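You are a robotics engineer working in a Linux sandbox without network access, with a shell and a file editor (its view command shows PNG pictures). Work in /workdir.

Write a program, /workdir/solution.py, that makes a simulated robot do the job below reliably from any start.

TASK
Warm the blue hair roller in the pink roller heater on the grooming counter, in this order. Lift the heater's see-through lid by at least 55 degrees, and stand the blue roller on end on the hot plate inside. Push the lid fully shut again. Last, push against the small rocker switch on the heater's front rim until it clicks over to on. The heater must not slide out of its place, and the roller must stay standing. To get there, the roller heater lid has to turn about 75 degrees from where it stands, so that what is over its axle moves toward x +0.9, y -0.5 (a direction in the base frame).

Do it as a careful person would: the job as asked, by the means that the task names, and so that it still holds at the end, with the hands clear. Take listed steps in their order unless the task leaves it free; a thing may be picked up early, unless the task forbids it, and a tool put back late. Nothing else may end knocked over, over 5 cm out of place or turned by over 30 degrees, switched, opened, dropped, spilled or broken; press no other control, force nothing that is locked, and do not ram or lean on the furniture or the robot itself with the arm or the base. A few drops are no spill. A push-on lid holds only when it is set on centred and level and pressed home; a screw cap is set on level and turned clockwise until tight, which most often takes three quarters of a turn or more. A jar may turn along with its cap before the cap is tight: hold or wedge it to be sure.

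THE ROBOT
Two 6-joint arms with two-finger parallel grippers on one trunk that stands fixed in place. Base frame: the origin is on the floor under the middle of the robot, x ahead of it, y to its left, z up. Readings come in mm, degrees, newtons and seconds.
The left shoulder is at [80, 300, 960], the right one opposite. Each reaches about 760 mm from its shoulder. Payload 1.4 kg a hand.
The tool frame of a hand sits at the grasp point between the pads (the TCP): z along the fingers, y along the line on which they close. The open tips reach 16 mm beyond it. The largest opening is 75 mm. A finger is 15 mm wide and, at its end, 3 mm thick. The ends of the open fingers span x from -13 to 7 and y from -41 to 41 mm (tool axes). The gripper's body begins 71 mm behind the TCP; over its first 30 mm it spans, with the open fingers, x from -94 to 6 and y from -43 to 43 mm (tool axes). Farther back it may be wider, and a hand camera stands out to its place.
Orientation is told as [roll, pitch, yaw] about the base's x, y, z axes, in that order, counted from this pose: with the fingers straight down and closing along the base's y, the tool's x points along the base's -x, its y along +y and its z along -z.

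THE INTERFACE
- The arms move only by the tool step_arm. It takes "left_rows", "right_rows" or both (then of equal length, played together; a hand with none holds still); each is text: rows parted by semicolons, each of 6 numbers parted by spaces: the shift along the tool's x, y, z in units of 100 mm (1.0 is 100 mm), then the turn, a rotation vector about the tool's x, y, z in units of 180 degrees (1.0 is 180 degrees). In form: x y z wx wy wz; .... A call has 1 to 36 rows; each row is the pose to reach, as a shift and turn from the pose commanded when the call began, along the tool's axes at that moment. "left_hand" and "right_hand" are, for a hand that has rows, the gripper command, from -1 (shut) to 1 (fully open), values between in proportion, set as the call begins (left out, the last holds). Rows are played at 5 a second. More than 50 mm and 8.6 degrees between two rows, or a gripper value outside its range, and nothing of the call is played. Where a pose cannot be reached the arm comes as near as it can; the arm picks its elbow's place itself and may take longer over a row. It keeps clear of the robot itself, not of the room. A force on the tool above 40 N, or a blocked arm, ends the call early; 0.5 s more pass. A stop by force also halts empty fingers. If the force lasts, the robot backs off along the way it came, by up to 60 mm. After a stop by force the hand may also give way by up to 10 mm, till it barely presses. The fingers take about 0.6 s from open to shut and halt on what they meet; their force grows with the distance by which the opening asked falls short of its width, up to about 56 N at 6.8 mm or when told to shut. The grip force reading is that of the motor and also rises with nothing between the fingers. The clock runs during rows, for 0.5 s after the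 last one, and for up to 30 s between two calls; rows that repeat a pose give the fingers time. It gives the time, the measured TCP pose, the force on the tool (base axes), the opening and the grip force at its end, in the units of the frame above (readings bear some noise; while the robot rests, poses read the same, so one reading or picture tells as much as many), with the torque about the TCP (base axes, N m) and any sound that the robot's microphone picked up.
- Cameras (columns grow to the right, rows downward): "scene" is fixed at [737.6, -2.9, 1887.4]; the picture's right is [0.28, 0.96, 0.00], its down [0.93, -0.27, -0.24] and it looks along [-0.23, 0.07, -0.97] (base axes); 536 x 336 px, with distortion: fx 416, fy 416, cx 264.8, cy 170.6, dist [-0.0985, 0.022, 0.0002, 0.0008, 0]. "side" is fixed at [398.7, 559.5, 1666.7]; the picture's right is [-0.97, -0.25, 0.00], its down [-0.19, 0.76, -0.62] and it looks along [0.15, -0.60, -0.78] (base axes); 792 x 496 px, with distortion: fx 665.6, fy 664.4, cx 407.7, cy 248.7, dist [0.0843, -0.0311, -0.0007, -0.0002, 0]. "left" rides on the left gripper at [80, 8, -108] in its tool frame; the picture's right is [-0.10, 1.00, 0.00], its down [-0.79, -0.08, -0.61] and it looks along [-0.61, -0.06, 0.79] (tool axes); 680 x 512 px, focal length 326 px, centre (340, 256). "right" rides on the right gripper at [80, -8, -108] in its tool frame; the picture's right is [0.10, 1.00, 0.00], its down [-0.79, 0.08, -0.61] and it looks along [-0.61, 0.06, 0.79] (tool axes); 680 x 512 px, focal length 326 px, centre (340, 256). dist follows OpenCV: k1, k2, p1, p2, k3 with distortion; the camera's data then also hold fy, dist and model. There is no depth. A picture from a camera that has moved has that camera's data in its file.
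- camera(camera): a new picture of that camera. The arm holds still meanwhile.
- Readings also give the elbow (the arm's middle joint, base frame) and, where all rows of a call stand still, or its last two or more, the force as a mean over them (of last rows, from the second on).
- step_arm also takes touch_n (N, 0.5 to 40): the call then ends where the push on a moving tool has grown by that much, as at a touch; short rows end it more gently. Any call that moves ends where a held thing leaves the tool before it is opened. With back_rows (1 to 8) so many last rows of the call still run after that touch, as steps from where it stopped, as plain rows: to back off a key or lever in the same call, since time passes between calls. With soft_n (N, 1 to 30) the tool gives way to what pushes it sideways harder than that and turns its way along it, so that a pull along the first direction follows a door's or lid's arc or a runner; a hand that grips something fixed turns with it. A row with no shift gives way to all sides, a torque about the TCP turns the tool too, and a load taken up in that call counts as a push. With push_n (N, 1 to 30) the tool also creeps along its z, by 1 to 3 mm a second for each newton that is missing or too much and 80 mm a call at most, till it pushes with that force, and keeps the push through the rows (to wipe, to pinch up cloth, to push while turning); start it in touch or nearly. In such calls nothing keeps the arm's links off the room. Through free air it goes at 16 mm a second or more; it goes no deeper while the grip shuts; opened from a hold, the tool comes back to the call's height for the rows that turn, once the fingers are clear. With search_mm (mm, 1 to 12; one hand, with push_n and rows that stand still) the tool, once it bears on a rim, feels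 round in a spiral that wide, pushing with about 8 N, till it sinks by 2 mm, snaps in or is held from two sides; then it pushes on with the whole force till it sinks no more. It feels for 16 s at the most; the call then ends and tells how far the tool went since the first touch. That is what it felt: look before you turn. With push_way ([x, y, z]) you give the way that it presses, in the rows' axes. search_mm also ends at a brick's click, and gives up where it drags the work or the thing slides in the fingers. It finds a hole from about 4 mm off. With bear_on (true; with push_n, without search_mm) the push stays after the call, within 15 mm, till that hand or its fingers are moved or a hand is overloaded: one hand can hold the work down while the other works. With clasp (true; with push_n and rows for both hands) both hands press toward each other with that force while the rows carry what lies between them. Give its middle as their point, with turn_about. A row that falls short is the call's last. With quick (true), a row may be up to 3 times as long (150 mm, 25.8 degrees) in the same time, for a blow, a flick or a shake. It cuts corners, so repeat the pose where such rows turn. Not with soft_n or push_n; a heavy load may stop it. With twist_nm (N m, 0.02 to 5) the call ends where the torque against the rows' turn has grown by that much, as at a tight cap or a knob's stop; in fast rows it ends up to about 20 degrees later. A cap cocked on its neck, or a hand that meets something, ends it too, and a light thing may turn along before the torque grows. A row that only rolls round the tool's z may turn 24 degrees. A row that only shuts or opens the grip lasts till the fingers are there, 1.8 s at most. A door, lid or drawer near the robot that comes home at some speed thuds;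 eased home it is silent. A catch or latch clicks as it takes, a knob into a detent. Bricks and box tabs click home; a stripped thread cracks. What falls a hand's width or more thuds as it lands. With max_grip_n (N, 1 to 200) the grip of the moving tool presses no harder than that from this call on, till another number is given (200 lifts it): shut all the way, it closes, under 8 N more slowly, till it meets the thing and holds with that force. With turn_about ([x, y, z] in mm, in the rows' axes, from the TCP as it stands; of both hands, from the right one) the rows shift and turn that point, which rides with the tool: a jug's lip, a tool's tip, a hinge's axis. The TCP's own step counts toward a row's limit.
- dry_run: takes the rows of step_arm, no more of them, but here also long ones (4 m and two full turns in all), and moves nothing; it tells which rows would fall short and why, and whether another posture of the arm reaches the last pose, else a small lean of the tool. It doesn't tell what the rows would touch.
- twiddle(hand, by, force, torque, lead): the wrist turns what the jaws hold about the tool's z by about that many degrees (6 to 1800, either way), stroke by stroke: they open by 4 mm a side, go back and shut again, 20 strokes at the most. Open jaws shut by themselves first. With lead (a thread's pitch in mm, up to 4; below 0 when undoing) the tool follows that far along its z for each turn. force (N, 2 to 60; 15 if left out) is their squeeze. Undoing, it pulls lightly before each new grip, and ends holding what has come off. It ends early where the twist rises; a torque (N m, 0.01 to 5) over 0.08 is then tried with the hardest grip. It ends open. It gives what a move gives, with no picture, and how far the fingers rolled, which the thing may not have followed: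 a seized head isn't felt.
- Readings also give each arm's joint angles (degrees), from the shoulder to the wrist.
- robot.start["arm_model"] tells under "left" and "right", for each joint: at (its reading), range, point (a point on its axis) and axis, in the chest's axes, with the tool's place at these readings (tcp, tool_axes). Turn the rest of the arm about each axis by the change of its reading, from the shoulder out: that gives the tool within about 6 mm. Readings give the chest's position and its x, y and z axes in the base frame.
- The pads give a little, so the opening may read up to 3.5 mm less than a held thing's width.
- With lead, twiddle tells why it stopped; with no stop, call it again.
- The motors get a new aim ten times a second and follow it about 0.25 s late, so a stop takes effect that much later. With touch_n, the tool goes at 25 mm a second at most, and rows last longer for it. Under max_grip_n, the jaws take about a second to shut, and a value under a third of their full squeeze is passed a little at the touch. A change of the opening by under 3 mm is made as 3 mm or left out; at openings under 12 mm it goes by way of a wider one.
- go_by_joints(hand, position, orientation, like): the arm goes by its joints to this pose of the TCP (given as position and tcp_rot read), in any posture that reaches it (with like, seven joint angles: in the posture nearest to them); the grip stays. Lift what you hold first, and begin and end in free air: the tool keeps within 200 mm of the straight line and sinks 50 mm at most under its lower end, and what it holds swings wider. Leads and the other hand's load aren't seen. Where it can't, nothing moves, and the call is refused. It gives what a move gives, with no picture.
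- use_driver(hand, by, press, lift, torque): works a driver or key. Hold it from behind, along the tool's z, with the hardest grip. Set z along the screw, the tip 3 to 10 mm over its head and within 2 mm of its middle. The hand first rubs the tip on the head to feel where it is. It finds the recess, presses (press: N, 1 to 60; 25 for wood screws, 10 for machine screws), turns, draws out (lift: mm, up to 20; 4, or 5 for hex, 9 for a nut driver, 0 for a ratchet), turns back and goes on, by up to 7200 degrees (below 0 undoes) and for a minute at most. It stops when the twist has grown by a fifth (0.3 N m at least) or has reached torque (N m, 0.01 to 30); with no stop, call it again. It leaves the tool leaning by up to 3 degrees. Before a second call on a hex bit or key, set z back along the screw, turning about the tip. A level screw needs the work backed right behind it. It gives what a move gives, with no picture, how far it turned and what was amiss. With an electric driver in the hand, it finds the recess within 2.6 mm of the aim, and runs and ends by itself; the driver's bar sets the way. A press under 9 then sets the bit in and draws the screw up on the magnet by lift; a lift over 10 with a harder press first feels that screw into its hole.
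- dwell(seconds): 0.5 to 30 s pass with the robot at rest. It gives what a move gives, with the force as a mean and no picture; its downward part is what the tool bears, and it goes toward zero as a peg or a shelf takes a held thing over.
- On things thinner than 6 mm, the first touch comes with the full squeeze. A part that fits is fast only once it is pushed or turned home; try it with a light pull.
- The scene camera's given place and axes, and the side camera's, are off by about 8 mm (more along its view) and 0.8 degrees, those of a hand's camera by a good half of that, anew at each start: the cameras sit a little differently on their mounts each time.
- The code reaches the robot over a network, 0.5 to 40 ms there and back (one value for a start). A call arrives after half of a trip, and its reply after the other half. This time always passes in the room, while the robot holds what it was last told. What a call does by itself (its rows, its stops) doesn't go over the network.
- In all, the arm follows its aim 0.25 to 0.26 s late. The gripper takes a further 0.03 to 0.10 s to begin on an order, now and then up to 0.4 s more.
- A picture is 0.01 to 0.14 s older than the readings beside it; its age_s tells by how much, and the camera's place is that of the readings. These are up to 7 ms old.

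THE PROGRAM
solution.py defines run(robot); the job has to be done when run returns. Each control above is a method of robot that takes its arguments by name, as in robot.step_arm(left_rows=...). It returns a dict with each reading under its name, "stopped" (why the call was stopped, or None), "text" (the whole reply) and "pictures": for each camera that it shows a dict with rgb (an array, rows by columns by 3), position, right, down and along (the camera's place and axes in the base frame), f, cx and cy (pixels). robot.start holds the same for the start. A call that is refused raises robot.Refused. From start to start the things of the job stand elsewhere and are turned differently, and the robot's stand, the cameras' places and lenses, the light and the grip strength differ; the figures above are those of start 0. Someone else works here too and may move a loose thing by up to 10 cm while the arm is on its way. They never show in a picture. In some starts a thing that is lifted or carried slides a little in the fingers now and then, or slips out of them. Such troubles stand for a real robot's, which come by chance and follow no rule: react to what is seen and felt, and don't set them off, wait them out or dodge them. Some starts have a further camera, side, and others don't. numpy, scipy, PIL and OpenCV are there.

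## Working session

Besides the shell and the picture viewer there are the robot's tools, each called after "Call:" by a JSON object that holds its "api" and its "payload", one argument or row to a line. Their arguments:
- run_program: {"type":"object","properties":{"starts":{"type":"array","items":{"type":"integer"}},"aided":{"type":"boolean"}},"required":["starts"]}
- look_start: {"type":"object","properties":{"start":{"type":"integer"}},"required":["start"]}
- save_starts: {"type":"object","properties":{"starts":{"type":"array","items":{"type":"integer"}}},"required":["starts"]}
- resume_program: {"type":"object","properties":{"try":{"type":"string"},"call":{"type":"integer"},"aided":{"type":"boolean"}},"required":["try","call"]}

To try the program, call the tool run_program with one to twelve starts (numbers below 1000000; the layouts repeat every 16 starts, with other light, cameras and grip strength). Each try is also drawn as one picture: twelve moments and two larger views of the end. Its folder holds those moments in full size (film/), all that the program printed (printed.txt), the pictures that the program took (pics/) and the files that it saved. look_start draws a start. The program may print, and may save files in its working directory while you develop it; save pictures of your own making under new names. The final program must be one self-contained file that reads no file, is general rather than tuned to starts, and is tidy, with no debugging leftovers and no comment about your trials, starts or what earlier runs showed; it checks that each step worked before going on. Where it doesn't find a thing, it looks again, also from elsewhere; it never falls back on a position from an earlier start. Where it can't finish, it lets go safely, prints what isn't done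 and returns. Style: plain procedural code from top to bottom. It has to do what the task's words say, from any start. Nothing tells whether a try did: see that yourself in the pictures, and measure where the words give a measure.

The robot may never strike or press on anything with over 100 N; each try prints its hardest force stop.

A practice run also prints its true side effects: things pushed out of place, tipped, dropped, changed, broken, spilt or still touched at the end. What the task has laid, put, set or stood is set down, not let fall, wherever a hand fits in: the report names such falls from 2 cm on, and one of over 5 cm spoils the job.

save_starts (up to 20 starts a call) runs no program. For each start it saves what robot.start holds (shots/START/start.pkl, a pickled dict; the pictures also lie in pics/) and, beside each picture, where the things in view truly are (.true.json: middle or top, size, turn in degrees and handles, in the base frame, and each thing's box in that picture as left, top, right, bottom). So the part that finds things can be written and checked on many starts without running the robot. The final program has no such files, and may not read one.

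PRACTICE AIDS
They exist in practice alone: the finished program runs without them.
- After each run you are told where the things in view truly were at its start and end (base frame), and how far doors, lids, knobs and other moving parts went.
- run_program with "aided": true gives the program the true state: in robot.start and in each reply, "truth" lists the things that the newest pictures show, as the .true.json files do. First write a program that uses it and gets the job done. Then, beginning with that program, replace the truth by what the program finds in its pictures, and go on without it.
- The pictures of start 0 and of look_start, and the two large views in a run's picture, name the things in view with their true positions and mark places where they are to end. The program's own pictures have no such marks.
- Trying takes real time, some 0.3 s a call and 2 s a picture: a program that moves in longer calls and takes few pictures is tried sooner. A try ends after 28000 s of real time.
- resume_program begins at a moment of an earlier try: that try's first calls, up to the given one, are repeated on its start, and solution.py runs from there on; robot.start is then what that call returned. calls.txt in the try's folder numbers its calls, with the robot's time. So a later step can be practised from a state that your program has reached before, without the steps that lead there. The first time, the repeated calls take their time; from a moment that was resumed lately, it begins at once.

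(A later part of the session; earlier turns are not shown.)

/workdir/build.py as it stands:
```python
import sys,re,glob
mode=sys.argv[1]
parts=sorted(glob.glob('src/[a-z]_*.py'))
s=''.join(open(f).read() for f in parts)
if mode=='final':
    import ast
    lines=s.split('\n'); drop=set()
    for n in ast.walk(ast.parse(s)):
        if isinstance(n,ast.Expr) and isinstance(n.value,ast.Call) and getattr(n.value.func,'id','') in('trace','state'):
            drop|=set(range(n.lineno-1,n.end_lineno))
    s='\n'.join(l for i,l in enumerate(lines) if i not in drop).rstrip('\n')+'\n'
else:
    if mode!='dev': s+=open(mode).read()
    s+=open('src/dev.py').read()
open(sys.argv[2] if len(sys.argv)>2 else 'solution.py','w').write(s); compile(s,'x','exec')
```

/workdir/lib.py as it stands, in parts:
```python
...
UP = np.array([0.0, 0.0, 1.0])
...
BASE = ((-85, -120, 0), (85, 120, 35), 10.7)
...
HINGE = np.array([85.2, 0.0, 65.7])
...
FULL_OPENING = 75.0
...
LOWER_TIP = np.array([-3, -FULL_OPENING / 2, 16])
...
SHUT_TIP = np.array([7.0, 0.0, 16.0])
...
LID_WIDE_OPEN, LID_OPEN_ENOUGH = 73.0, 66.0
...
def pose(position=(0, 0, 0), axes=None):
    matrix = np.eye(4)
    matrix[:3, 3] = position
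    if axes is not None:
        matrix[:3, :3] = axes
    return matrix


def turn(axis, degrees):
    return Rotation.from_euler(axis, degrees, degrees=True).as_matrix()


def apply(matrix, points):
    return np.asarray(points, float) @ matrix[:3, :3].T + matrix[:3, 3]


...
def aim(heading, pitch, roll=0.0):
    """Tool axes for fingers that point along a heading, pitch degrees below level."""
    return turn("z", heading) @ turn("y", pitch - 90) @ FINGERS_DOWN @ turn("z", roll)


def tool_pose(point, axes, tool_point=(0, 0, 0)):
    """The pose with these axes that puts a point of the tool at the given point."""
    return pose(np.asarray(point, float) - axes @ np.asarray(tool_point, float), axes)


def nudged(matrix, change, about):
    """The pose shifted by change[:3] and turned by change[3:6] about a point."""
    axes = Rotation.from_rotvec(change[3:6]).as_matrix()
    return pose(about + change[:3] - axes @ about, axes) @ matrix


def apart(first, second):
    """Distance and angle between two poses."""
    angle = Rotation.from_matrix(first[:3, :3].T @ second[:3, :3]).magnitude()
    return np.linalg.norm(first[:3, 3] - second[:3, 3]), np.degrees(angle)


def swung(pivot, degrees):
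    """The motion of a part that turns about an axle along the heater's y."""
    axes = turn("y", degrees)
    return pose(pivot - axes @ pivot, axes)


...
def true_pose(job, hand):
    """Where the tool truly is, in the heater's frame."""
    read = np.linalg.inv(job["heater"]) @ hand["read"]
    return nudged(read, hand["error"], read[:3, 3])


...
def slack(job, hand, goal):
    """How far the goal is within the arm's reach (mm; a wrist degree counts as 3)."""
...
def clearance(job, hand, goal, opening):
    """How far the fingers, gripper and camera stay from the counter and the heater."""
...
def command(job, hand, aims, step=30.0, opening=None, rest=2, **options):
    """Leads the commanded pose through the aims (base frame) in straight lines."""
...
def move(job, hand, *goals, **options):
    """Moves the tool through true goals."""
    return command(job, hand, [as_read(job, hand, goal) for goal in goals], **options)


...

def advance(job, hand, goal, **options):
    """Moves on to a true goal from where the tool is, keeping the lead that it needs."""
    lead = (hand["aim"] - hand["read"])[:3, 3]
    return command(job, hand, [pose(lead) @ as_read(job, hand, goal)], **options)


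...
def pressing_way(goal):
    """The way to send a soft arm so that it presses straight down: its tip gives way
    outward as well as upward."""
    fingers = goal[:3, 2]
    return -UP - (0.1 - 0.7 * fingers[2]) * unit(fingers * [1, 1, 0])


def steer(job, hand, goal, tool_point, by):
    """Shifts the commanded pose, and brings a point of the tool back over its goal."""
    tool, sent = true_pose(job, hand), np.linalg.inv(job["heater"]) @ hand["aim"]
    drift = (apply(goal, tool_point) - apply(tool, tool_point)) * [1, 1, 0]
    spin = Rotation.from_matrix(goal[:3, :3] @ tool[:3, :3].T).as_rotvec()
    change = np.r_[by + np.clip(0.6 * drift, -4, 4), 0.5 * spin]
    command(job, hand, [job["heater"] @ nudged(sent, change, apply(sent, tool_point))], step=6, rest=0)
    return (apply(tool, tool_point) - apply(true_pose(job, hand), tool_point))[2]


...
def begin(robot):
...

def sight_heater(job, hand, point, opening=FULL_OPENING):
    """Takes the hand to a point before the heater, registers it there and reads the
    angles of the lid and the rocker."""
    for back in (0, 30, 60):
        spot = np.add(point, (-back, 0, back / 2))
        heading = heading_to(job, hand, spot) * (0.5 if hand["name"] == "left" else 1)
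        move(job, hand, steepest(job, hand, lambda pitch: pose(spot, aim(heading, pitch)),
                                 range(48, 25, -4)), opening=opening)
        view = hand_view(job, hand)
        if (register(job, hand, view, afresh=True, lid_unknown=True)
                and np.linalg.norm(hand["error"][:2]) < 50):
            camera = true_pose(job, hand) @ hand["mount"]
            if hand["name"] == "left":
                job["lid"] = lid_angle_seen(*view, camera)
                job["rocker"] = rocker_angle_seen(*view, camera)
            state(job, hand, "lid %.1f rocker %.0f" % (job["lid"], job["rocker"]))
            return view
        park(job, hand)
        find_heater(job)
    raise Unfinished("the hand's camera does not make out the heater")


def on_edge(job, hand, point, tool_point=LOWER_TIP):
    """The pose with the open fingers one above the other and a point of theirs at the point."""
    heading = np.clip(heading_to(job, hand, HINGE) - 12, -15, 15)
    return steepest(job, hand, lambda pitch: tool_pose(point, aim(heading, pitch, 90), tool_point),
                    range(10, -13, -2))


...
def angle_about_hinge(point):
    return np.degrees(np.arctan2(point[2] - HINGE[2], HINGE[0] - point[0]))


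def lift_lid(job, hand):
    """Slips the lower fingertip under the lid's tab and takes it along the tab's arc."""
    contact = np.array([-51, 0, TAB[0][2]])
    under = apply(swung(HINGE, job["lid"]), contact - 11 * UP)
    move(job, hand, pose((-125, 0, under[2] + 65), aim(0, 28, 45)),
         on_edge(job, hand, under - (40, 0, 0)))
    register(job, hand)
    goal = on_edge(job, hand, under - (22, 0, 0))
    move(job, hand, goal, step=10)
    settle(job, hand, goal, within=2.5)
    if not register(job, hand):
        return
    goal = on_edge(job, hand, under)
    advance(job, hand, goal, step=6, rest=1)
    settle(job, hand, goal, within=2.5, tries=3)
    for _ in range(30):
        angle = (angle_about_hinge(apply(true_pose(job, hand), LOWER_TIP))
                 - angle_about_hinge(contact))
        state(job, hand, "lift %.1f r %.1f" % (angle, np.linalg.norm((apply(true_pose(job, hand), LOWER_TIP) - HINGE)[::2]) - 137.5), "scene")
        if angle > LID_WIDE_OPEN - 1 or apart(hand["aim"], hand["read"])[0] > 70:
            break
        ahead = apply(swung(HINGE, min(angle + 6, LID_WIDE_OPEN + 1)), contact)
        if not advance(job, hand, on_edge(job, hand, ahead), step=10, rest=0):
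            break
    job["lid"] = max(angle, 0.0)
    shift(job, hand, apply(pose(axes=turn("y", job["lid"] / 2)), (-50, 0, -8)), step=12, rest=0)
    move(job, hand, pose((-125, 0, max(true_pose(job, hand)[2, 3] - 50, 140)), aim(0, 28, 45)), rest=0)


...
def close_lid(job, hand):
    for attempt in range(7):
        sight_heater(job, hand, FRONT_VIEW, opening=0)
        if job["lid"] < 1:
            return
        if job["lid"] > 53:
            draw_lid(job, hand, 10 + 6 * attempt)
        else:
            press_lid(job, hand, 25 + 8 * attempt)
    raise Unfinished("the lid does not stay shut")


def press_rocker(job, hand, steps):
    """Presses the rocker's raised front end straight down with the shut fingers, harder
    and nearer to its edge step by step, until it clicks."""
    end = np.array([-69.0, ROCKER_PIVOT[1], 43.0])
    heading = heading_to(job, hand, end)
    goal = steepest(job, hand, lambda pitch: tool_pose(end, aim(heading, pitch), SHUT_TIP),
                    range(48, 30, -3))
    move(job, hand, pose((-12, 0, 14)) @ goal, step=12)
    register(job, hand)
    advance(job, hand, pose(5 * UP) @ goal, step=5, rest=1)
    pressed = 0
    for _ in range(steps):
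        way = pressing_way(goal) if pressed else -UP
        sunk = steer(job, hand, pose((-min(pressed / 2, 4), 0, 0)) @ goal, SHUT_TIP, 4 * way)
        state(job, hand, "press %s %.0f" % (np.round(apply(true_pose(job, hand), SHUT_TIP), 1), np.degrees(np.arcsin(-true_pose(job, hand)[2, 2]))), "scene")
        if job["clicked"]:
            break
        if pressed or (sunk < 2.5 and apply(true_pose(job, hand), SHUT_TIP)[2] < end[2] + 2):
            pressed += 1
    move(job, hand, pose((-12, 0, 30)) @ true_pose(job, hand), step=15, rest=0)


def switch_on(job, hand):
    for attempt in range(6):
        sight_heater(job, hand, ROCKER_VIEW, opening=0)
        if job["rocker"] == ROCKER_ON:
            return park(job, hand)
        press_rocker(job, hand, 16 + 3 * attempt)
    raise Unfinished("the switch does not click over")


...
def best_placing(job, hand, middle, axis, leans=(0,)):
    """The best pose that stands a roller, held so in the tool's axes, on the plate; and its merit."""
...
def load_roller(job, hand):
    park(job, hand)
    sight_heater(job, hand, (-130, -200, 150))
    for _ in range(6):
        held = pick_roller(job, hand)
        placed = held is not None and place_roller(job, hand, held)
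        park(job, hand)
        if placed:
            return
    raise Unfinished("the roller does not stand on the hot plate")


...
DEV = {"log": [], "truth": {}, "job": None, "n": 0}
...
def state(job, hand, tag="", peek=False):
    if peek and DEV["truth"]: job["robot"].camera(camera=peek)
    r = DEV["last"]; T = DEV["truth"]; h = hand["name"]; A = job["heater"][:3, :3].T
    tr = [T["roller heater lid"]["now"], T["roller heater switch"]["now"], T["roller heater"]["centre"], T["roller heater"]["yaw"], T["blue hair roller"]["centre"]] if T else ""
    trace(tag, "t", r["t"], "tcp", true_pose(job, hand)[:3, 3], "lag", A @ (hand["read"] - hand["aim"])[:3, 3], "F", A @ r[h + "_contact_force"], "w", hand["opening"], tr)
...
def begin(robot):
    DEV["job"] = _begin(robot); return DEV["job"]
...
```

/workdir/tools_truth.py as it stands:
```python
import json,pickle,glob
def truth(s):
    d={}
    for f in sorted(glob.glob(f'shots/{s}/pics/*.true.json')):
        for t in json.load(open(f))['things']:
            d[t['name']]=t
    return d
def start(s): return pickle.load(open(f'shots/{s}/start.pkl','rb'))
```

View /workdir/v/a.png

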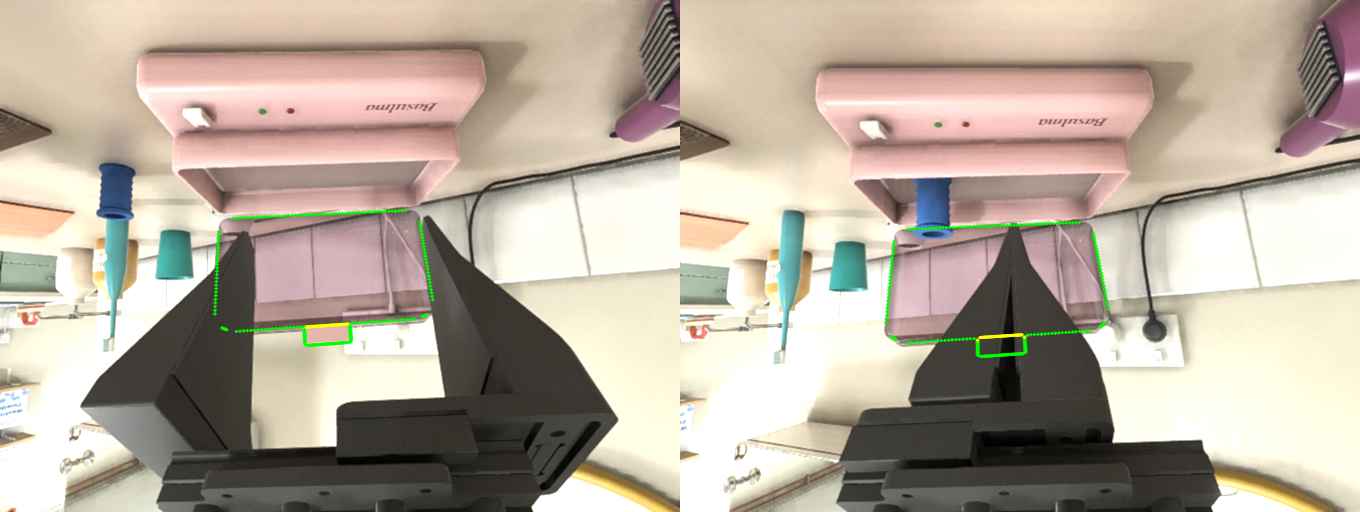

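```bash
cd /workdir && python3 - <<'EOF'
p='src/d_lid.py'; s=open(p).read()
s=s.replace('def sight_heater(job, hand, point, opening=FULL_OPENING):','def sight_heater(job, hand, point, opening=0):')
s=s.replace(', opening=0)\n',')\n')
s=s.replace('''         on_edge(job, hand, under - (40, 0, 0)))''','''         on_edge(job, hand, under - (40, 0, 0)), opening=FULL_OPENING)''')
a=s.index('    for _ in range(30):\n        angle = (angle_about_hinge'); b=s.index('    job["lid"] = max(angle, 0.0)')
s=s[:a]+'''    for _ in range(30):
        tip = apply(true_pose(job, hand), LOWER_TIP)
        angle = angle_about_hinge(tip) - angle_about_hinge(contact)
        outward = np.linalg.norm((tip - HINGE)[::2]) - np.linalg.norm(contact - HINGE)
        state(job, hand, "lift %.1f r %.1f" % (angle, outward), "scene")
        if angle > LID_WIDE_OPEN - 1 or outward > 16 or apart(hand["aim"], hand["read"])[0] > 55:
            break
        ahead = apply(swung(HINGE, min(angle + 6, LID_WIDE_OPEN + 1)), contact)
        # Where the shoulder turns from rising to reaching, its friction lifts the tip.
        keep = 0.25 if 21 < angle < 42 else 1.0
        if not advance(job, hand, on_edge(job, hand, ahead), keep, step=10, rest=0):
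            break
'''+s[b:]
a=s.index('def press_rocker'); b=s.index('    end = np.array([-69.0')
s=s[:a]+'''def press_rocker(job, hand, firmer):
    """Presses the rocker's raised front end straight down with the shut fingers, harder
    and nearer to its edge step by step, until it clicks."""
'''+s[b:]
a=s.index('    pressed = 0\n'); b=s.index('    move(job, hand, pose((-12, 0, 30))')
s=s[:a]+'''    pressed, height = 0, np.inf
    for _ in range(24):
        way = pressing_way(goal) if pressed else -UP
        nearer = pose((-0.7 * max(pressed - firmer, 0), 0, 0)) @ goal
        moved = steer(job, hand, nearer, SHUT_TIP, 4 * way)
        before, height = height, apply(true_pose(job, hand), SHUT_TIP)[2]
        state(job, hand, "press %s" % np.round(apply(true_pose(job, hand), SHUT_TIP), 1), "scene")
        if job["clicked"] or not moved or height < BASE[1][2] - 1:
            break
        if pressed or (before - height < 2.5 and height < end[2] + 2):
            pressed += 1
'''+s[b:]
s=s.replace("press_rocker(job, hand, 16 + 3 * attempt)","press_rocker(job, hand, 2 + 3 * (attempt % 3))")
open(p,'w').write(s)
p='src/c_arm.py'; s=open(p).read()
s=s.replace('''    command(job, hand, [job["heater"] @ nudged(sent, change, apply(sent, tool_point))], step=6, rest=0)
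    return (apply(tool, tool_point) - apply(true_pose(job, hand), tool_point))[2]
''','''    return command(job, hand, [job["heater"] @ nudged(sent, change, apply(sent, tool_point))],
                   step=6, rest=0)
''')
s=s.replace('def advance(job, hand, goal, **options):','def advance(job, hand, goal, keep=1.0, **options):').replace('lead = (hand["aim"] - hand["read"])[:3, 3]','lead = keep * (hand["aim"] - hand["read"])[:3, 3]')
open(p,'w').write(s)
p='src/e_roller.py'; s=open(p).read()
s=s.replace("sight_heater(job, hand, (-130, -200, 150))","sight_heater(job, hand, (-130, -200, 150), FULL_OPENING)")
open(p,'w').write(s)
EOF
python3 build.py dev lib.py; cat > t23.py <<'EOF'
from lib import *
import lib
from tools_truth import *
lib.trace=lambda *a:None
class R:
    def camera(s,camera): return {'pictures':s.start['pictures']}
s=5
r=R(); r.start=start(s); job=begin(r); h=job['hands']['right']; job['heater']=pose((1400,600,850)); job['lid']=74
print([ (k,np.round(v,0).tolist()) for k,v in r.start['arm_model']['right'].items() if k=='range'])
def axes(u,w,psi):
    z=np.cos(psi)*w-np.sin(psi)*u; y=np.cross(u,w); return np.column_stack([np.cross(y,z),y,z])
for d in (470,510,550,590,630,670):
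    row=[]
    for yaw in range(0,180,15):
        m=np.array([60+d-1400,-900,17.7]); a=turn('z',yaw)[:,0]; best=-99
        for sg in(1,-1):
          for psi in range(-45,46,5):
            for tau in range(-30,31,5):
                u=sg*a; w=Rotation.from_rotvec(u*np.radians(tau)).apply(-UP)
                g=tool_pose(m+10*u,axes(u,w,np.radians(psi)),(0,0,9))
                if psi>best and slack(job,h,g)>8 and clearance(job,h,g,50)>-1: best=psi
        row.append(best)
    print(d,row)
job['heater']=pose((717,58,850),turn('z',-30))
for psi in (0,5,10,15,20,25,30):
    A=aim(0,psi); print(psi,[round(best_placing(job,h,apply(np.linalg.inv(tool_pose(rise*UP,A,(0,0,9))),np.zeros(3)),A.T@UP,(0,-5,5,10,-10))[1],1) for rise in(10,18)],np.round(DEV['plan']))
EOF
python3 t23.py
```

```text
[('range', [[-148.0, 173.0], [-88.0, 118.0], [0.0, 0.0], [2.0, 175.0], [-88.0, 88.0], [2.0, 178.0], [-118.0, 118.0]])]
470 [-5, 0, 5, 10, 40, 40, 40, 40, 40, 10, 5, 0]
510 [-15, -10, -5, 0, 40, 40, 35, 40, 40, 0, -5, -10]
550 [-25, -20, -15, -10, 40, 40, 20, 40, 40, -10, -15, -20]
590 [-35, -30, -25, -20, 40, 25, 0, 25, 40, -20, -25, -30]
630 [-45, -40, -40, -40, 25, -99, -99, -99, 25, -40, -40, -40]
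670 [-99, -99, -99, -99, -99, -99, -99, -99, -99, -99, -99, -99]
0 [np.float64(-29.6), np.float64(-13.3)] [ 19. -50.  10.  43.  10.]
5 [np.float64(-12.1), np.float64(-0.7)] [ 19. -50.   5.  44.  10.]
10 [np.float64(0.4), np.float64(4.3)] [ 19. -40.   0.  38.  11.]
15 [np.float64(4.6), np.float64(4.8)] [ 14. -40.   0.  28.  15.]
20 [np.float64(3.6), np.float64(4.3)] [ 14. -50.   0.  21.  17.]
25 [np.float64(1.2), np.float64(1.9)] [  9. -70.   0.  22.  16.]
30 [np.float64(-2.9), np.float64(-1.9)] [ -1. -80.   0.  16.  13.]
```

```bash
cd /workdir && wc -l src/*.py && cat build.py && cat src/a_head.py
```

```text
  115 src/a_head.py
  432 src/b_vision.py
  223 src/c_arm.py
  180 src/d_lid.py
   40 src/dev.py
  188 src/e_roller.py
 1178 total
import sys,re,glob
mode=sys.argv[1]
parts=sorted(glob.glob('src/[a-z]_*.py'))
s=''.join(open(f).read() for f in parts)
if mode=='final':
    import ast
    lines=s.split('\n'); drop=set()
    for n in ast.walk(ast.parse(s)):
        if isinstance(n,ast.Expr) and isinstance(n.value,ast.Call) and getattr(n.value.func,'id','') in('trace','state'):
            drop|=set(range(n.lineno-1,n.end_lineno))
    s='\n'.join(l for i,l in enumerate(lines) if i not in drop).rstrip('\n')+'\n'
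else:
    if mode!='dev': s+=open(mode).read()
    s+=open('src/dev.py').read()
open(sys.argv[2] if len(sys.argv)>2 else 'solution.py','w').write(s); compile(s,'x','exec')
"""Warm the blue hair roller in the pink roller heater.

The left hand works the lid and the switch, the right hand carries the roller.
Lengths are in mm and poses are 4 x 4 matrices. Goals are given in the heater's
frame: origin on the counter under its middle, x toward its hinge, y to the left,
z up. A fixed camera finds the heater. Before each fine move the hand's own camera
is fitted to the heater's outline, which tells where that hand truly is.
"""
import itertools

import cv2
import numpy as np
from scipy.ndimage import gaussian_filter1d, map_coordinates
from scipy.optimize import least_squares
from scipy.spatial.transform import Rotation

COUNTER_Z = 850.0
FARTHEST_X = 920.0
UP = np.array([0.0, 0.0, 1.0])
FINGERS_DOWN = np.diag([-1.0, 1.0, -1.0])

# The heater's parts as boxes: low corner, high corner, edge radius.
BASE = ((-85, -120, 0), (85, 120, 35), 10.7)
TRAY = ((-42, -115.7, 35), (83.2, 115.7, 66.4), 11.6)
RIM = ((-39.6, -113.3, 35), (80.8, 113.3, 65), 0.0)
WELL = ((-38.4, -112.1, 35), (79.6, 112.1, 65), 0.0)
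LID = ((-40.1, -117.6, 62.4), (86.4, 117.6, 112.3), 14.5)
TAB = ((-61.4, -25, 84.8), (-42, 25, 89.9), 2.0)
ROCKER = ((-75.8, -91.7, 35.5), (-53.6, -78.7, 41.8), 2.0)
PLATE = ((-36, -109.3, 35), (76.6, 109.3, 39), 0.0)
HINGE = np.array([85.2, 0.0, 65.7])
ROCKER_PIVOT = np.array([-64.7, -85.2, 35.0])
ROCKER_OFF, ROCKER_ON = 12.0, -12.0
LAMPS = (((-64.4, -40.0, 35.3), -1), ((-64.4, -19.9, 35.3), 1))

ROLLER_RADIUS, ROLLER_HEIGHT = 17.7, 56.0

# A finger's outline as its camera sees it (tool axes, y from its inner face).
FINGER = np.array([[-41.7, 0, -36], [-9.1, 0, 12.9], [7.5, 0, 12.3],
                   [7.5, 2.3, 12.3], [7.5, 6.4, -14], [7.5, 18.9, -44]])
FULL_OPENING = 75.0
CAMERA, CAMERA_RADIUS = np.array([80.0, 0.0, -108.0]), 16.0
GRIP_FORCE = 15.0
RELEASE_OPENING = 52.0
HOVER = 42.0
LEANS = (0, -3, 3, -6, 6, -9, 9)
LOWER_TIP = np.array([-3, -FULL_OPENING / 2, 16])
UPPER_PAD = np.array([-3.0, 31.0, 4.0])
SHUT_TIP = np.array([7.0, 0.0, 16.0])
FRONT_VIEW = (-150, 0, 155)
ROCKER_VIEW = (-116, -85, 103)
LID_WIDE_OPEN, LID_OPEN_ENOUGH = 73.0, 66.0


class Unfinished(Exception):
    """A step could not be done."""


# ---------------------------------------------------------------- geometry

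def pose(position=(0, 0, 0), axes=None):
    matrix = np.eye(4)
    matrix[:3, 3] = position
    if axes is not None:
        matrix[:3, :3] = axes
    return matrix


def turn(axis, degrees):
    return Rotation.from_euler(axis, degrees, degrees=True).as_matrix()


def apply(matrix, points):
    return np.asarray(points, float) @ matrix[:3, :3].T + matrix[:3, 3]


def unit(vectors):
    return vectors / np.maximum(np.linalg.norm(vectors, axis=-1, keepdims=True), 1e-9)


def aim(heading, pitch, roll=0.0):
    """Tool axes for fingers that point along a heading, pitch degrees below level."""
    return turn("z", heading) @ turn("y", pitch - 90) @ FINGERS_DOWN @ turn("z", roll)


def tool_pose(point, axes, tool_point=(0, 0, 0)):
    """The pose with these axes that puts a point of the tool at the given point."""
    return pose(np.asarray(point, float) - axes @ np.asarray(tool_point, float), axes)


def nudged(matrix, change, about):
    """The pose shifted by change[:3] and turned by change[3:6] about a point."""
    axes = Rotation.from_rotvec(change[3:6]).as_matrix()
    return pose(about + change[:3] - axes @ about, axes) @ matrix


def apart(first, second):
    """Distance and angle between two poses."""
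    angle = Rotation.from_matrix(first[:3, :3].T @ second[:3, :3]).magnitude()
    return np.linalg.norm(first[:3, 3] - second[:3, 3]), np.degrees(angle)


def swung(pivot, degrees):
    """The motion of a part that turns about an axle along the heater's y."""
    axes = turn("y", degrees)
    return pose(pivot - axes @ pivot, axes)


def hidden_by(box, eye, points, motion=np.eye(4), stop=False):
    """Whether the lines of sight through the points (with stop: up to them) meet the box."""
    back = np.linalg.inv(motion)
    eye, points = apply(back, eye), apply(back, points)
    ends = [(np.array(corner) - eye) / (points - eye + 1e-9) for corner in box[:2]]
    return np.minimum(*ends).max(1) < np.minimum(np.maximum(*ends).min(1), 1 if stop else np.inf)
```

```bash
cd /workdir && cat src/b_vision.py
```

```text
# ---------------------------------------------------------------- pictures

def camera_pose(picture):
    axes = np.column_stack([picture[key] for key in ("right", "down", "along")])
    return pose(picture["position"], Rotation.from_matrix(axes).as_matrix())


def project(picture, camera, points):
    seen = (np.asarray(points, float) - camera[:3, 3]) @ camera[:3, :3]
    depth = np.maximum(seen[..., 2], 1.0)
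    x, y = seen[..., 0] / depth, seen[..., 1] / depth
    if "dist" in picture:
        k1, k2, p1, p2, k3 = picture["dist"]
        r2 = np.minimum(x * x + y * y, 1.5)
        scale = 1 + r2 * (k1 + r2 * (k2 + r2 * k3))
        x, y = (x * scale + 2 * p1 * x * y + p2 * (r2 + 2 * x * x),
                y * scale + 2 * p2 * x * y + p1 * (r2 + 2 * y * y))
    return np.stack([picture["f"] * x + picture["cx"],
                     picture.get("fy", picture["f"]) * y + picture["cy"]], -1)


def sight_lines(picture, camera, pixels):
    lens = np.array([[picture["f"], 0, picture["cx"]],
                     [0, picture.get("fy", picture["f"]), picture["cy"]], [0, 0, 1.0]])
    flat = cv2.undistortPoints(np.asarray(pixels, float).reshape(-1, 1, 2), lens,
                               np.array(picture.get("dist", [0] * 5), float))[:, 0]
    return unit(np.c_[flat, np.ones(len(flat))] @ camera[:3, :3].T)


def at_height(picture, camera, pixels, height):
    lines = sight_lines(picture, camera, pixels)
    return camera[:3, 3] + lines * ((height - camera[2, 3]) / np.minimum(lines[:, 2:], -1e-3))


def sample(image, pixels, outside=0.0):
    return map_coordinates(image, [pixels[..., 1], pixels[..., 0]], order=1, cval=outside)


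def colour_maps(picture):
    """Colour measures that hardly depend on the light, and what is free to be seen."""
    level = np.log(cv2.GaussianBlur(picture["rgb"].astype(np.float32), (0, 0), 0.8) + 8)
    red, green, blue = level[..., 0], level[..., 1], level[..., 2]
    pink = red + blue - 2 * green
    pink -= np.percentile(pink, 25)
    blueness = blue - np.maximum(red, green)
    blueness -= np.median(blueness)
    light = level.mean(2)
    robot = ((light < np.median(light[:300]) - 0.55) & (cv2.GaussianBlur(pink, (0, 0), 2) < 0.2)
             & (blueness < 0.28)).astype(np.uint8)
    robot = cv2.morphologyEx(robot, cv2.MORPH_OPEN, np.ones((5, 5), np.uint8))
    covered = robot | cv2.erode((blueness > 0.3).astype(np.uint8), np.ones((3, 3), np.uint8))
    free = 1 - cv2.dilate(covered, np.ones((9, 9), np.uint8))
    return {"pink": pink, "red": red, "blue": blueness, "teal": green - red, "light": light,
            "robot": robot, "free": free.astype(np.float32)}


def peak_offsets(steps, strength):
    """Where each row of strength peaks, finer than the steps, and how high."""
    rows = np.arange(len(strength))
    best = (strength * (1 - 0.3 * (steps / steps[-1]) ** 2)).argmax(1)
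    inner = np.clip(best, 1, len(steps) - 2)
    before, peak, after = (strength[rows, inner + k] for k in (-1, 0, 1))
    shift = 0.5 * (before - after) / np.minimum(before - 2 * peak + after, -1e-6)
    sound = (best == inner) & (before > 0) & (after > 0)
    return steps[inner] + np.clip(shift, -1, 1) * (steps[1] - steps[0]), peak * sound


def fit_mount(picture, tool, opening):
    """The hand camera's true pose on its tool, from the outline of the fingers."""
    points, ways = [], []
    for side in (1, -1):
        corners = (FINGER + [0, opening / 2, 0]) * [1, side, 1]
        for start, end, count in zip(corners, corners[1:], (14, 4, 4, 8, 14)):
            points.extend(np.linspace(start, end, count + 4)[2:-2])
            ways.extend([unit(end - start) * side] * count)
    points, ways = np.array(points), np.array(ways)
    light = np.sqrt(cv2.GaussianBlur(picture["rgb"].astype(np.float32).mean(2), (0, 0), 0.7))
    told = np.linalg.inv(tool) @ camera_pose(picture)
    spread = np.array([4, 4, 4, 0.005, 0.005, 0.005])
    change = np.zeros(6)
    for width in (32, 16, 8, 5, 3):
        camera = nudged(told, change, told[:3, 3])
        pixels = project(picture, camera, points)
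        normals = unit(project(picture, camera, points + ways) - pixels)[:, ::-1] * [1, -1]
        steps = np.arange(-width, width + 0.1, 0.5)
        across = pixels[:, None] + steps[None, :, None] * normals[:, None]
        offsets, strength = peak_offsets(steps, sample(light, across + normals[:, None])
                                         - sample(light, across - normals[:, None]))
        found, good = pixels + offsets[:, None] * normals, strength > 0.6

        def misfit(trial):
            off = project(picture, nudged(told, trial, told[:3, 3]), points) - found
            return np.r_[(off * normals).sum(1) * good / 0.7, trial / spread]

        change = least_squares(misfit, change, loss="soft_l1", x_scale=spread).x
    matched = good & (np.abs(misfit(change)[:-6]) < 1.5)
    return nudged(told, change, told[:3, 3]) if matched.mean() > 0.7 else None


# ---------------------------------------------------------------- the heater's outline

# How the picture changes across an edge, from the part outward.
PINK_FALLS, PINK_RISES, LIGHT_FALLS = 0, 1, 2


def box_outline(box, eye, motion=np.eye(4), spacing=4.0, upright_only=False):
    """Points on the outline of a rounded box seen from eye, with outward normals."""
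    radius = box[2]
    low, high = np.array(box[0], float) + radius, np.array(box[1], float) - radius
    if upright_only:
        low[2], high[2] = box[0][2] + 2, box[1][2] - 2
    eye = apply(np.linalg.inv(motion), eye)
    points, normals = [np.zeros((0, 3))], [np.zeros((0, 3))]
    for along in ((2,) if upright_only else (0, 1, 2)):
        others = [(along + 1) % 3, (along + 2) % 3]
        for signs in itertools.product((-1, 1), repeat=2):
            start = low.copy()
            start[others] = np.where(np.array(signs) > 0, high[others], low[others])
            end = start.copy()
            end[along] = high[along]
            facing = (eye - start)[others] * signs > 0
            if facing[0] != facing[1]:
                normal = unit(np.cross(end - start, start - eye))
                normal *= np.sign(normal[others] @ signs)
                points.append(spaced(start, end, spacing) + radius * normal)
                normals.append(np.tile(normal, (len(points[-1]), 1)))
    return apply(motion, np.vstack(points)), np.vstack(normals) @ motion[:3, :3].T


def spaced(start, end, spacing):
    count = int(np.linalg.norm(end - start) / spacing) + 1
    return start + np.outer((np.arange(count) + 0.5) / count, end - start)


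def top_edges(box, eye, near):
    """Points on the near or the far top edges of a box, with normals that point up."""
    low, high = np.array(box[0], float), np.array(box[1], float)
    points, normals = [np.zeros((0, 3))], [np.zeros((0, 3))]
    for across, sign in itertools.product((0, 1), (-1, 1)):
        start, end = low + 12, high - 12
        start[2] = end[2] = box[1][2]
        start[across] = end[across] = (high if sign > 0 else low)[across]
        if (eye - start)[across] * sign * (1 if near else -1) > 15:
            normal = unit(np.cross(end - start, start - eye))
            points.append(spaced(start, end, 4.0))
            normals.append(np.tile(normal * np.sign(normal[2]), (len(points[-1]), 1)))
    return np.vstack(points), np.vstack(normals)


def heater_outline(eye, lid_angle, rocker_angle, from_afar=False):
    """The heater's edges that show from eye: points, outward normals and kinds."""
    lid = swung(HINGE, lid_angle)
    parts = []

    def add(edges, kind, shown):
        points, normals = edges
        keep = shown(points + 3 * normals)
        parts.append((points[keep], normals[keep], np.full(keep.sum(), kind)))

    def behind(box, points, motion=np.eye(4)):
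        return hidden_by(box, eye, points, motion)

    add(box_outline(BASE, eye), PINK_FALLS, lambda p: ~behind(TRAY, p) & ~behind(LID, p, lid))
    add(box_outline(TRAY, eye, upright_only=True), PINK_FALLS,
        lambda p: ~behind(BASE, p) & ((lid_angle < 5) | ~behind(LID, p, lid)))
    add(box_outline(ROCKER, eye, swung(ROCKER_PIVOT, rocker_angle), 2.0), PINK_RISES,
        lambda p: (behind(BASE, p) | behind(TRAY, p)) & (eye[0] < 0) & (p[:, 2] > 33))
    if lid_angle < 5:
        front_wall = (TRAY[0], (TRAY[0][0] + 1, TRAY[1][1], TRAY[1][2]))
        add(top_edges(TRAY, eye, near=True), LIGHT_FALLS, lambda p: ~behind(TAB, p))
        add(box_outline(TAB, eye, lid, 2.0), LIGHT_FALLS,
            lambda p: behind(LID, p, lid) & ~behind(front_wall, p))
    else:
        opening = (np.add(TRAY[0], (8, 8, 30)), np.add(TRAY[1], (-8, -8, 0)))
        add(top_edges(WELL, eye, near=True), PINK_FALLS, lambda p: behind(PLATE, p))
        add(top_edges(PLATE, eye, near=False), PINK_RISES, lambda p: behind(opening, p))
        add(top_edges(RIM, eye, near=False), PINK_FALLS,
            lambda p: ~behind(LID, p, lid) & ~behind(BASE, p))
    if from_afar:
        add(box_outline(LID, eye, lid), PINK_FALLS,
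            lambda p: ~behind(BASE, p) & ~behind(TRAY, p) & ~behind(TAB, p, lid))
    return tuple(np.concatenate(column) for column in zip(*parts))


def outline_in_picture(picture, camera, points, normals):
    """Pixels of outline points and the outline's normals there."""
    pixels = project(picture, camera, points)
    along = unit(np.cross(normals, points - camera[:3, 3]))
    across = unit(project(picture, camera, points + along) - pixels)[:, ::-1] * [1, -1]
    outward = project(picture, camera, points + normals) - pixels
    return pixels, across * np.sign((outward * across).sum(1))[:, None]


def match_edges(picture, maps, camera, outline, width):
    """Looks for the outline within width pixels; gives the points, pixels and normals
    of what was found, and how many points were free to be seen."""
    points, normals, kinds = outline
    pixels, across = outline_in_picture(picture, camera, points, normals)
    steps = np.arange(-width - 3, width + 3.1, 0.5)
    strips = (pixels[:, None, None] + steps[:, None, None] * across[:, None, None]
              + np.arange(-2, 3)[:, None] * (across[:, ::-1] * [1, -1])[:, None, None])
    pink, red, free = (sample(maps[key], strips).mean(2) for key in ("pink", "red", "free"))
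    kinds = kinds[:, None]
    level = np.where(kinds == LIGHT_FALLS, red, np.where(kinds == PINK_RISES, -pink, pink))
    beside_pink = np.where(kinds == PINK_RISES, pink[:, 12:], pink[:, :-12]) > 0.15
    clear = np.minimum(free[:, 3:-9], free[:, 9:-3]) > 0.99
    offsets, strength = peak_offsets(steps[6:-6],
                                     (level[:, 3:-9] - level[:, 9:-3]) * beside_pink * clear)
    good = strength > 0.06
    found = pixels + offsets[:, None] * across
    return points[good], found[good], across[good], clear[:, clear.shape[1] // 2].sum()


def match_lamps(picture, maps, camera, width):
    """Looks for the green and the red lamp; gives them in the form of match_edges."""
    points, found, across = [], [], []
    size = 2 * width + 5
    for lamp, sign in LAMPS:
        x, y = np.round(project(picture, camera, lamp)).astype(int)
        window = np.s_[max(y - size, 0):max(y + size + 1, 0), max(x - size, 0):max(x + size + 1, 0)]
        patch, free = maps["pink"][window], maps["free"][window]
        if patch.shape != (2 * size + 1, 2 * size + 1) or not free[size, size]:
            continue
        patch = sign * (patch - np.median(patch)) * free
        labels = cv2.connectedComponents((patch > patch.max() / 2).astype(np.uint8))[1]
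        spot = np.argwhere(labels == labels.flat[patch.argmax()])
        if patch.max() > 0.2 and len(spot) < 150:
            points += [lamp] * 10
            found += [spot.mean(0)[::-1] + [x - size, y - size]] * 10
            across += [(1, 0), (0, 1)] * 5
    return np.reshape(points, (-1, 3)), np.reshape(found, (-1, 2)), np.reshape(across, (-1, 2))


def best_guesses(picture, maps, camera, about, outline, guesses, count):
    """Those of many small camera motions that lay the outline best on the picture's edges."""
    points, normals, kinds = outline
    across = outline_in_picture(picture, camera, points, normals)[1]
    across[kinds == PINK_RISES] *= -1
    blur = picture["f"] / 110 if "dist" not in picture else 1.5
    pink = cv2.GaussianBlur(((maps["pink"] > 0.17) & (maps["pink"] < 0.9)).astype(np.float32),
                            (0, 0), blur)
    slopes = []
    for key in ("pink", "red"):
        slope = np.dstack(np.gradient(cv2.GaussianBlur(maps[key], (0, 0), blur))[::-1])
        weight = np.minimum(2 * pink, 1) * maps["free"] / np.sqrt((slope ** 2).sum(2) + 0.015 ** 2)
        slopes.append(np.pad(slope * weight[..., None], ((1, 1), (1, 1), (0, 0))))
    moved = about + np.einsum("kji,knj->kni", Rotation.from_rotvec(guesses[:, 3:]).as_matrix(),
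                              points - about - guesses[:, None, :3])
    pixels = project(picture, camera, moved)
    x, y = (np.clip(np.round(pixels[..., k]) + 1, 0, slopes[0].shape[1 - k] - 1).astype(int)
            for k in (0, 1))
    agree = -(np.array(slopes)[(kinds == LIGHT_FALLS).astype(int), y, x] * across).sum(2)
    score = (np.maximum(agree, 0) ** 2).sum(1)
    best = []
    for _ in range(count):
        index = score.argmax()
        best.append(guesses[index])
        score[np.median(np.abs(pixels - pixels[index]).max(2), axis=1) < 4 * blur] = -1
    return best


def fit_heater(picture, maps, camera, about, spread, outline_from, guesses=None):
    """The motion of the camera about a point that explains the heater in the picture.
    Gives the motion, its standard deviations, and the count and share of matched edges."""
    starts = [np.zeros(6)]
    if guesses is not None:
        starts = best_guesses(picture, maps, camera, about, outline_from(camera[:3, 3]), guesses, 4)
    best = (np.zeros(6), spread, 0, 0.0)
    for change in starts:
        for width in ((6, 4, 3, 3) if "dist" in picture else (14, 10, 8, 5, 3, 3)):
            now = nudged(camera, change, about)
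            *edges, in_view = match_edges(picture, maps, now, outline_from(now[:3, 3]), width)
            points, found, across = (np.concatenate(pair) for pair in
                                     zip(edges, match_lamps(picture, maps, now, width)))

            def pixel_misfit(trial):
                off = project(picture, nudged(camera, trial, about), points) - found
                return (off * across).sum(1)

            def misfit(trial):
                off = pixel_misfit(trial) / (width / 4)
                return np.r_[0.5 * np.sign(off) * np.sqrt(np.log1p(off ** 2)), trial / spread]

            result = least_squares(misfit, change, x_scale=spread)
            change = result.x
        matched = np.abs(pixel_misfit(change)) < 1.2
        if matched.sum() > best[2]:
            doubt = np.sqrt(np.diag(np.linalg.inv(result.jac.T @ result.jac)))
            best = (change, doubt, matched.sum(), matched[:len(edges[0])].sum() / max(in_view, 1))
    return best



def heater_from_afar(picture, lid_angle):
    """The heater's pose on the counter in a fixed camera's picture, or None."""
    maps, camera = colour_maps(picture), camera_pose(picture)
    xs, ys = np.meshgrid(np.arange(300, 1100, 5.0), np.arange(-750, 750, 5.0), indexing="ij")
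    plan = np.dstack([xs, ys, np.full(xs.shape, COUNTER_Z + 50)])
    pink = (sample(maps["pink"], project(picture, camera, plan)) > 0.14).astype(np.float32)
    around = np.dstack(np.meshgrid(*[np.arange(-180, 181, 5.0)] * 2, indexing="ij"))
    yaws = np.arange(-90, 90, 6)
    scores = []
    for yaw in yaws:
        beyond = (np.abs(around @ turn("z", yaw)[:2, :2]) - BASE[1][:2]).max(2)
        shape = (beyond < 0) - 1.0 * ((beyond > 10) & (beyond < 45))
        scores.append(cv2.filter2D(pink, -1, shape / (beyond < 0).sum(),
                                   borderType=cv2.BORDER_CONSTANT))
    scores = np.array(scores) * (xs < FARTHEST_X)
    small = np.arange(-20, 21, 5)
    guesses = np.array([[x, y, 0, 0, 0, np.radians(yaw)]
                        for x in small for y in small for yaw in (-9, -6, -3, 0, 3, 6, 9)])
    best, most = None, 0
    for _ in range(3):
        k, i, j = np.unravel_index(scores.argmax(), scores.shape)
        if scores[k, i, j] < 0.5:
            break
        heater = pose([xs[i, j], ys[i, j], COUNTER_Z], turn("z", yaws[k]))
        change, _, count, share = fit_heater(
            picture, maps, np.linalg.inv(heater) @ camera, np.zeros(3),
            np.array([20, 20, 3, 0.01, 0.01, 0.1]),
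            lambda eye: heater_outline(eye, lid_angle, ROCKER_OFF, from_afar=True), guesses)
        trace("afar", yaws[k], scores[k, i, j], change[:3], count, share)
        if count > max(most, 80) and share > 0.45:
            flat = nudged(np.eye(4), change * [1, 1, 0, 0, 0, 1], np.zeros(3))
            best, most = heater @ np.linalg.inv(flat), count
        scores[:, np.hypot(xs - xs[i, j], ys - ys[i, j]) < 120] = 0
    return best


def edge_score(picture, maps, camera, outline):
    """How well an outline lies on edges of the picture."""
    points, normals, kinds = outline
    pixels, across = outline_in_picture(picture, camera, points, normals)
    inner, outer = pixels - 1.5 * across, pixels + 1.5 * across
    pink, red = (sample(maps[key], inner) - sample(maps[key], outer) for key in ("pink", "red"))
    step = np.choose(kinds, [pink, -pink, red])
    beside_pink = sample(maps["pink"], np.where(kinds[:, None] == PINK_RISES, outer, inner)) > 0.12
    return np.sum(np.tanh(np.maximum(step, 0) / 0.2) ** 2 * beside_pink
                  * (sample(maps["free"], pixels) > 0.99))


def lid_outline(eye, angle):
    lid = swung(HINGE, angle)
    points, normals = box_outline(LID, eye, lid)
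    keep = ~(hidden_by(BASE, eye, points) | hidden_by(TRAY, eye, points)
             | hidden_by(TAB, eye, points, lid))
    tab, tab_normals = box_outline(TAB, eye, lid, 1.0)
    on_lid = hidden_by(LID, eye, tab + 2 * tab_normals, lid)
    return (np.vstack([points[keep], tab]), np.vstack([normals[keep], tab_normals]),
            np.r_[np.full(keep.sum(), PINK_FALLS), np.where(on_lid, LIGHT_FALLS, PINK_FALLS)])


def lid_angle_seen(picture, maps, camera):
    angles = np.arange(-2, 97, 0.5)
    scores = [edge_score(picture, maps, camera, lid_outline(camera[:3, 3], a)) for a in angles]
    return angles[np.argmax(gaussian_filter1d(scores, 1.0, mode="nearest"))]


def rocker_angle_seen(picture, maps, camera):
    """From the front, the white rocker covers more of the picture when it is on."""
    shapes = []
    for angle in (ROCKER_OFF, ROCKER_ON):
        corners = apply(swung(ROCKER_PIVOT, angle), list(itertools.product(*zip(*ROCKER[:2]))))
        corners[:, 2] = np.maximum(corners[:, 2], BASE[1][2])
        hull = cv2.convexHull(np.round(project(picture, camera, corners)).astype(np.int32))
        shapes.append(cv2.fillConvexPoly(np.zeros(maps["pink"].shape, np.uint8), hull, 1))
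    off, on = shapes
    around = cv2.dilate(on, np.ones((15, 15), np.uint8)) > cv2.dilate(on, np.ones((7, 7), np.uint8))
    if not (on > off).any():
        return ROCKER_OFF
    white = maps["pink"] < (np.median(maps["pink"][around]) + np.median(maps["pink"][off > 0])) / 2
    trace("rocker", white[on > off].mean(), white[off > 0].mean())
    return ROCKER_ON if white[on > off].mean() > 0.45 else ROCKER_OFF


# ---------------------------------------------------------------- the roller's outline

def blue_patches(maps, smallest):
    """The borders of the blue patches, the largest first, without their paler reflections."""
    blue = maps["blue"]
    count, labels, stats, _ = cv2.connectedComponentsWithStats((blue > 0.22).astype(np.uint8))
    patches = []
    for label in sorted(range(1, count), key=lambda k: -stats[k, cv2.CC_STAT_AREA])[:30]:
        inside = labels == label
        level = np.percentile(blue[inside], 75)
        core = cv2.morphologyEx((inside & (blue > 0.78 * level)).astype(np.uint8), cv2.MORPH_OPEN,
                                np.ones((3, 3), np.uint8))
        patch = cv2.dilate(core, np.ones((5, 5), np.uint8)) & (blue > 0.48 * level)
        if level > 0.32 and patch.sum() >= smallest:
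            borders = cv2.findContours(patch, cv2.RETR_EXTERNAL, cv2.CHAIN_APPROX_NONE)[0]
            patches.append(max(borders, key=cv2.contourArea)[:, 0].astype(float))
    return patches


def fit_roller(picture, maps, camera, border, axis, tilt_spread, heater_hides=False):
    """Fits a cylinder into the planes that touch a patch's border.
    Gives its middle, its axis and the misfit in pixels."""
    eye, lines = camera[:3, 3], sight_lines(picture, camera, border)
    toward = unit(lines.mean(0))
    sideways = np.linalg.svd(toward[None])[2][1:]
    angles = np.radians(np.arange(0, 360, 7.5))
    ways = np.c_[np.cos(angles), np.sin(angles)] @ sideways
    reach = (lines @ ways.T / (lines @ toward)[:, None]).max(0)
    planes = unit(ways - reach[:, None] * toward)
    distance = 27 / reach.mean()
    tilts = np.linalg.svd(axis[None])[2][1:]

    def touching(state):
        now = unit(axis + state[3:] @ tilts)
        along = (planes @ now)[:, None]
        return (state[:3] + np.sign(along) * now * ROLLER_HEIGHT / 2
                + unit(planes - along * now) * ROLLER_RADIUS)

    def beyond(state):
        return (((touching(state) - eye) * planes).sum(1) * picture["f"]
                / np.linalg.norm(state[:3] - eye))

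    def misfit(state):
        off = beyond(state)
        softened = np.where(off > 0, 2 * np.sqrt(np.log1p((off / 2) ** 2)) * weight, off)
        return np.r_[softened, 2 * state[3:] / np.radians(tilt_spread)]

    state, weight = np.r_[eye + distance * toward, 0, 0], np.ones(len(planes))
    open_view = 1.0 - cv2.dilate(maps["robot"], np.ones((7, 7), np.uint8))
    for _ in range(3):
        state = least_squares(misfit, state, x_scale=[1, 1, 1, 0.03, 0.03]).x
        weight = 1.0 * (sample(open_view, project(picture, camera, touching(state))) > 0.5)
        if heater_hides:
            weight *= ~hidden_by(TRAY, eye, touching(state), stop=True)
    error = np.sqrt((misfit(state) ** 2).sum() / max(weight.sum() - 5, 1))
    return state[:3], unit(axis + state[3:] @ tilts), error
```

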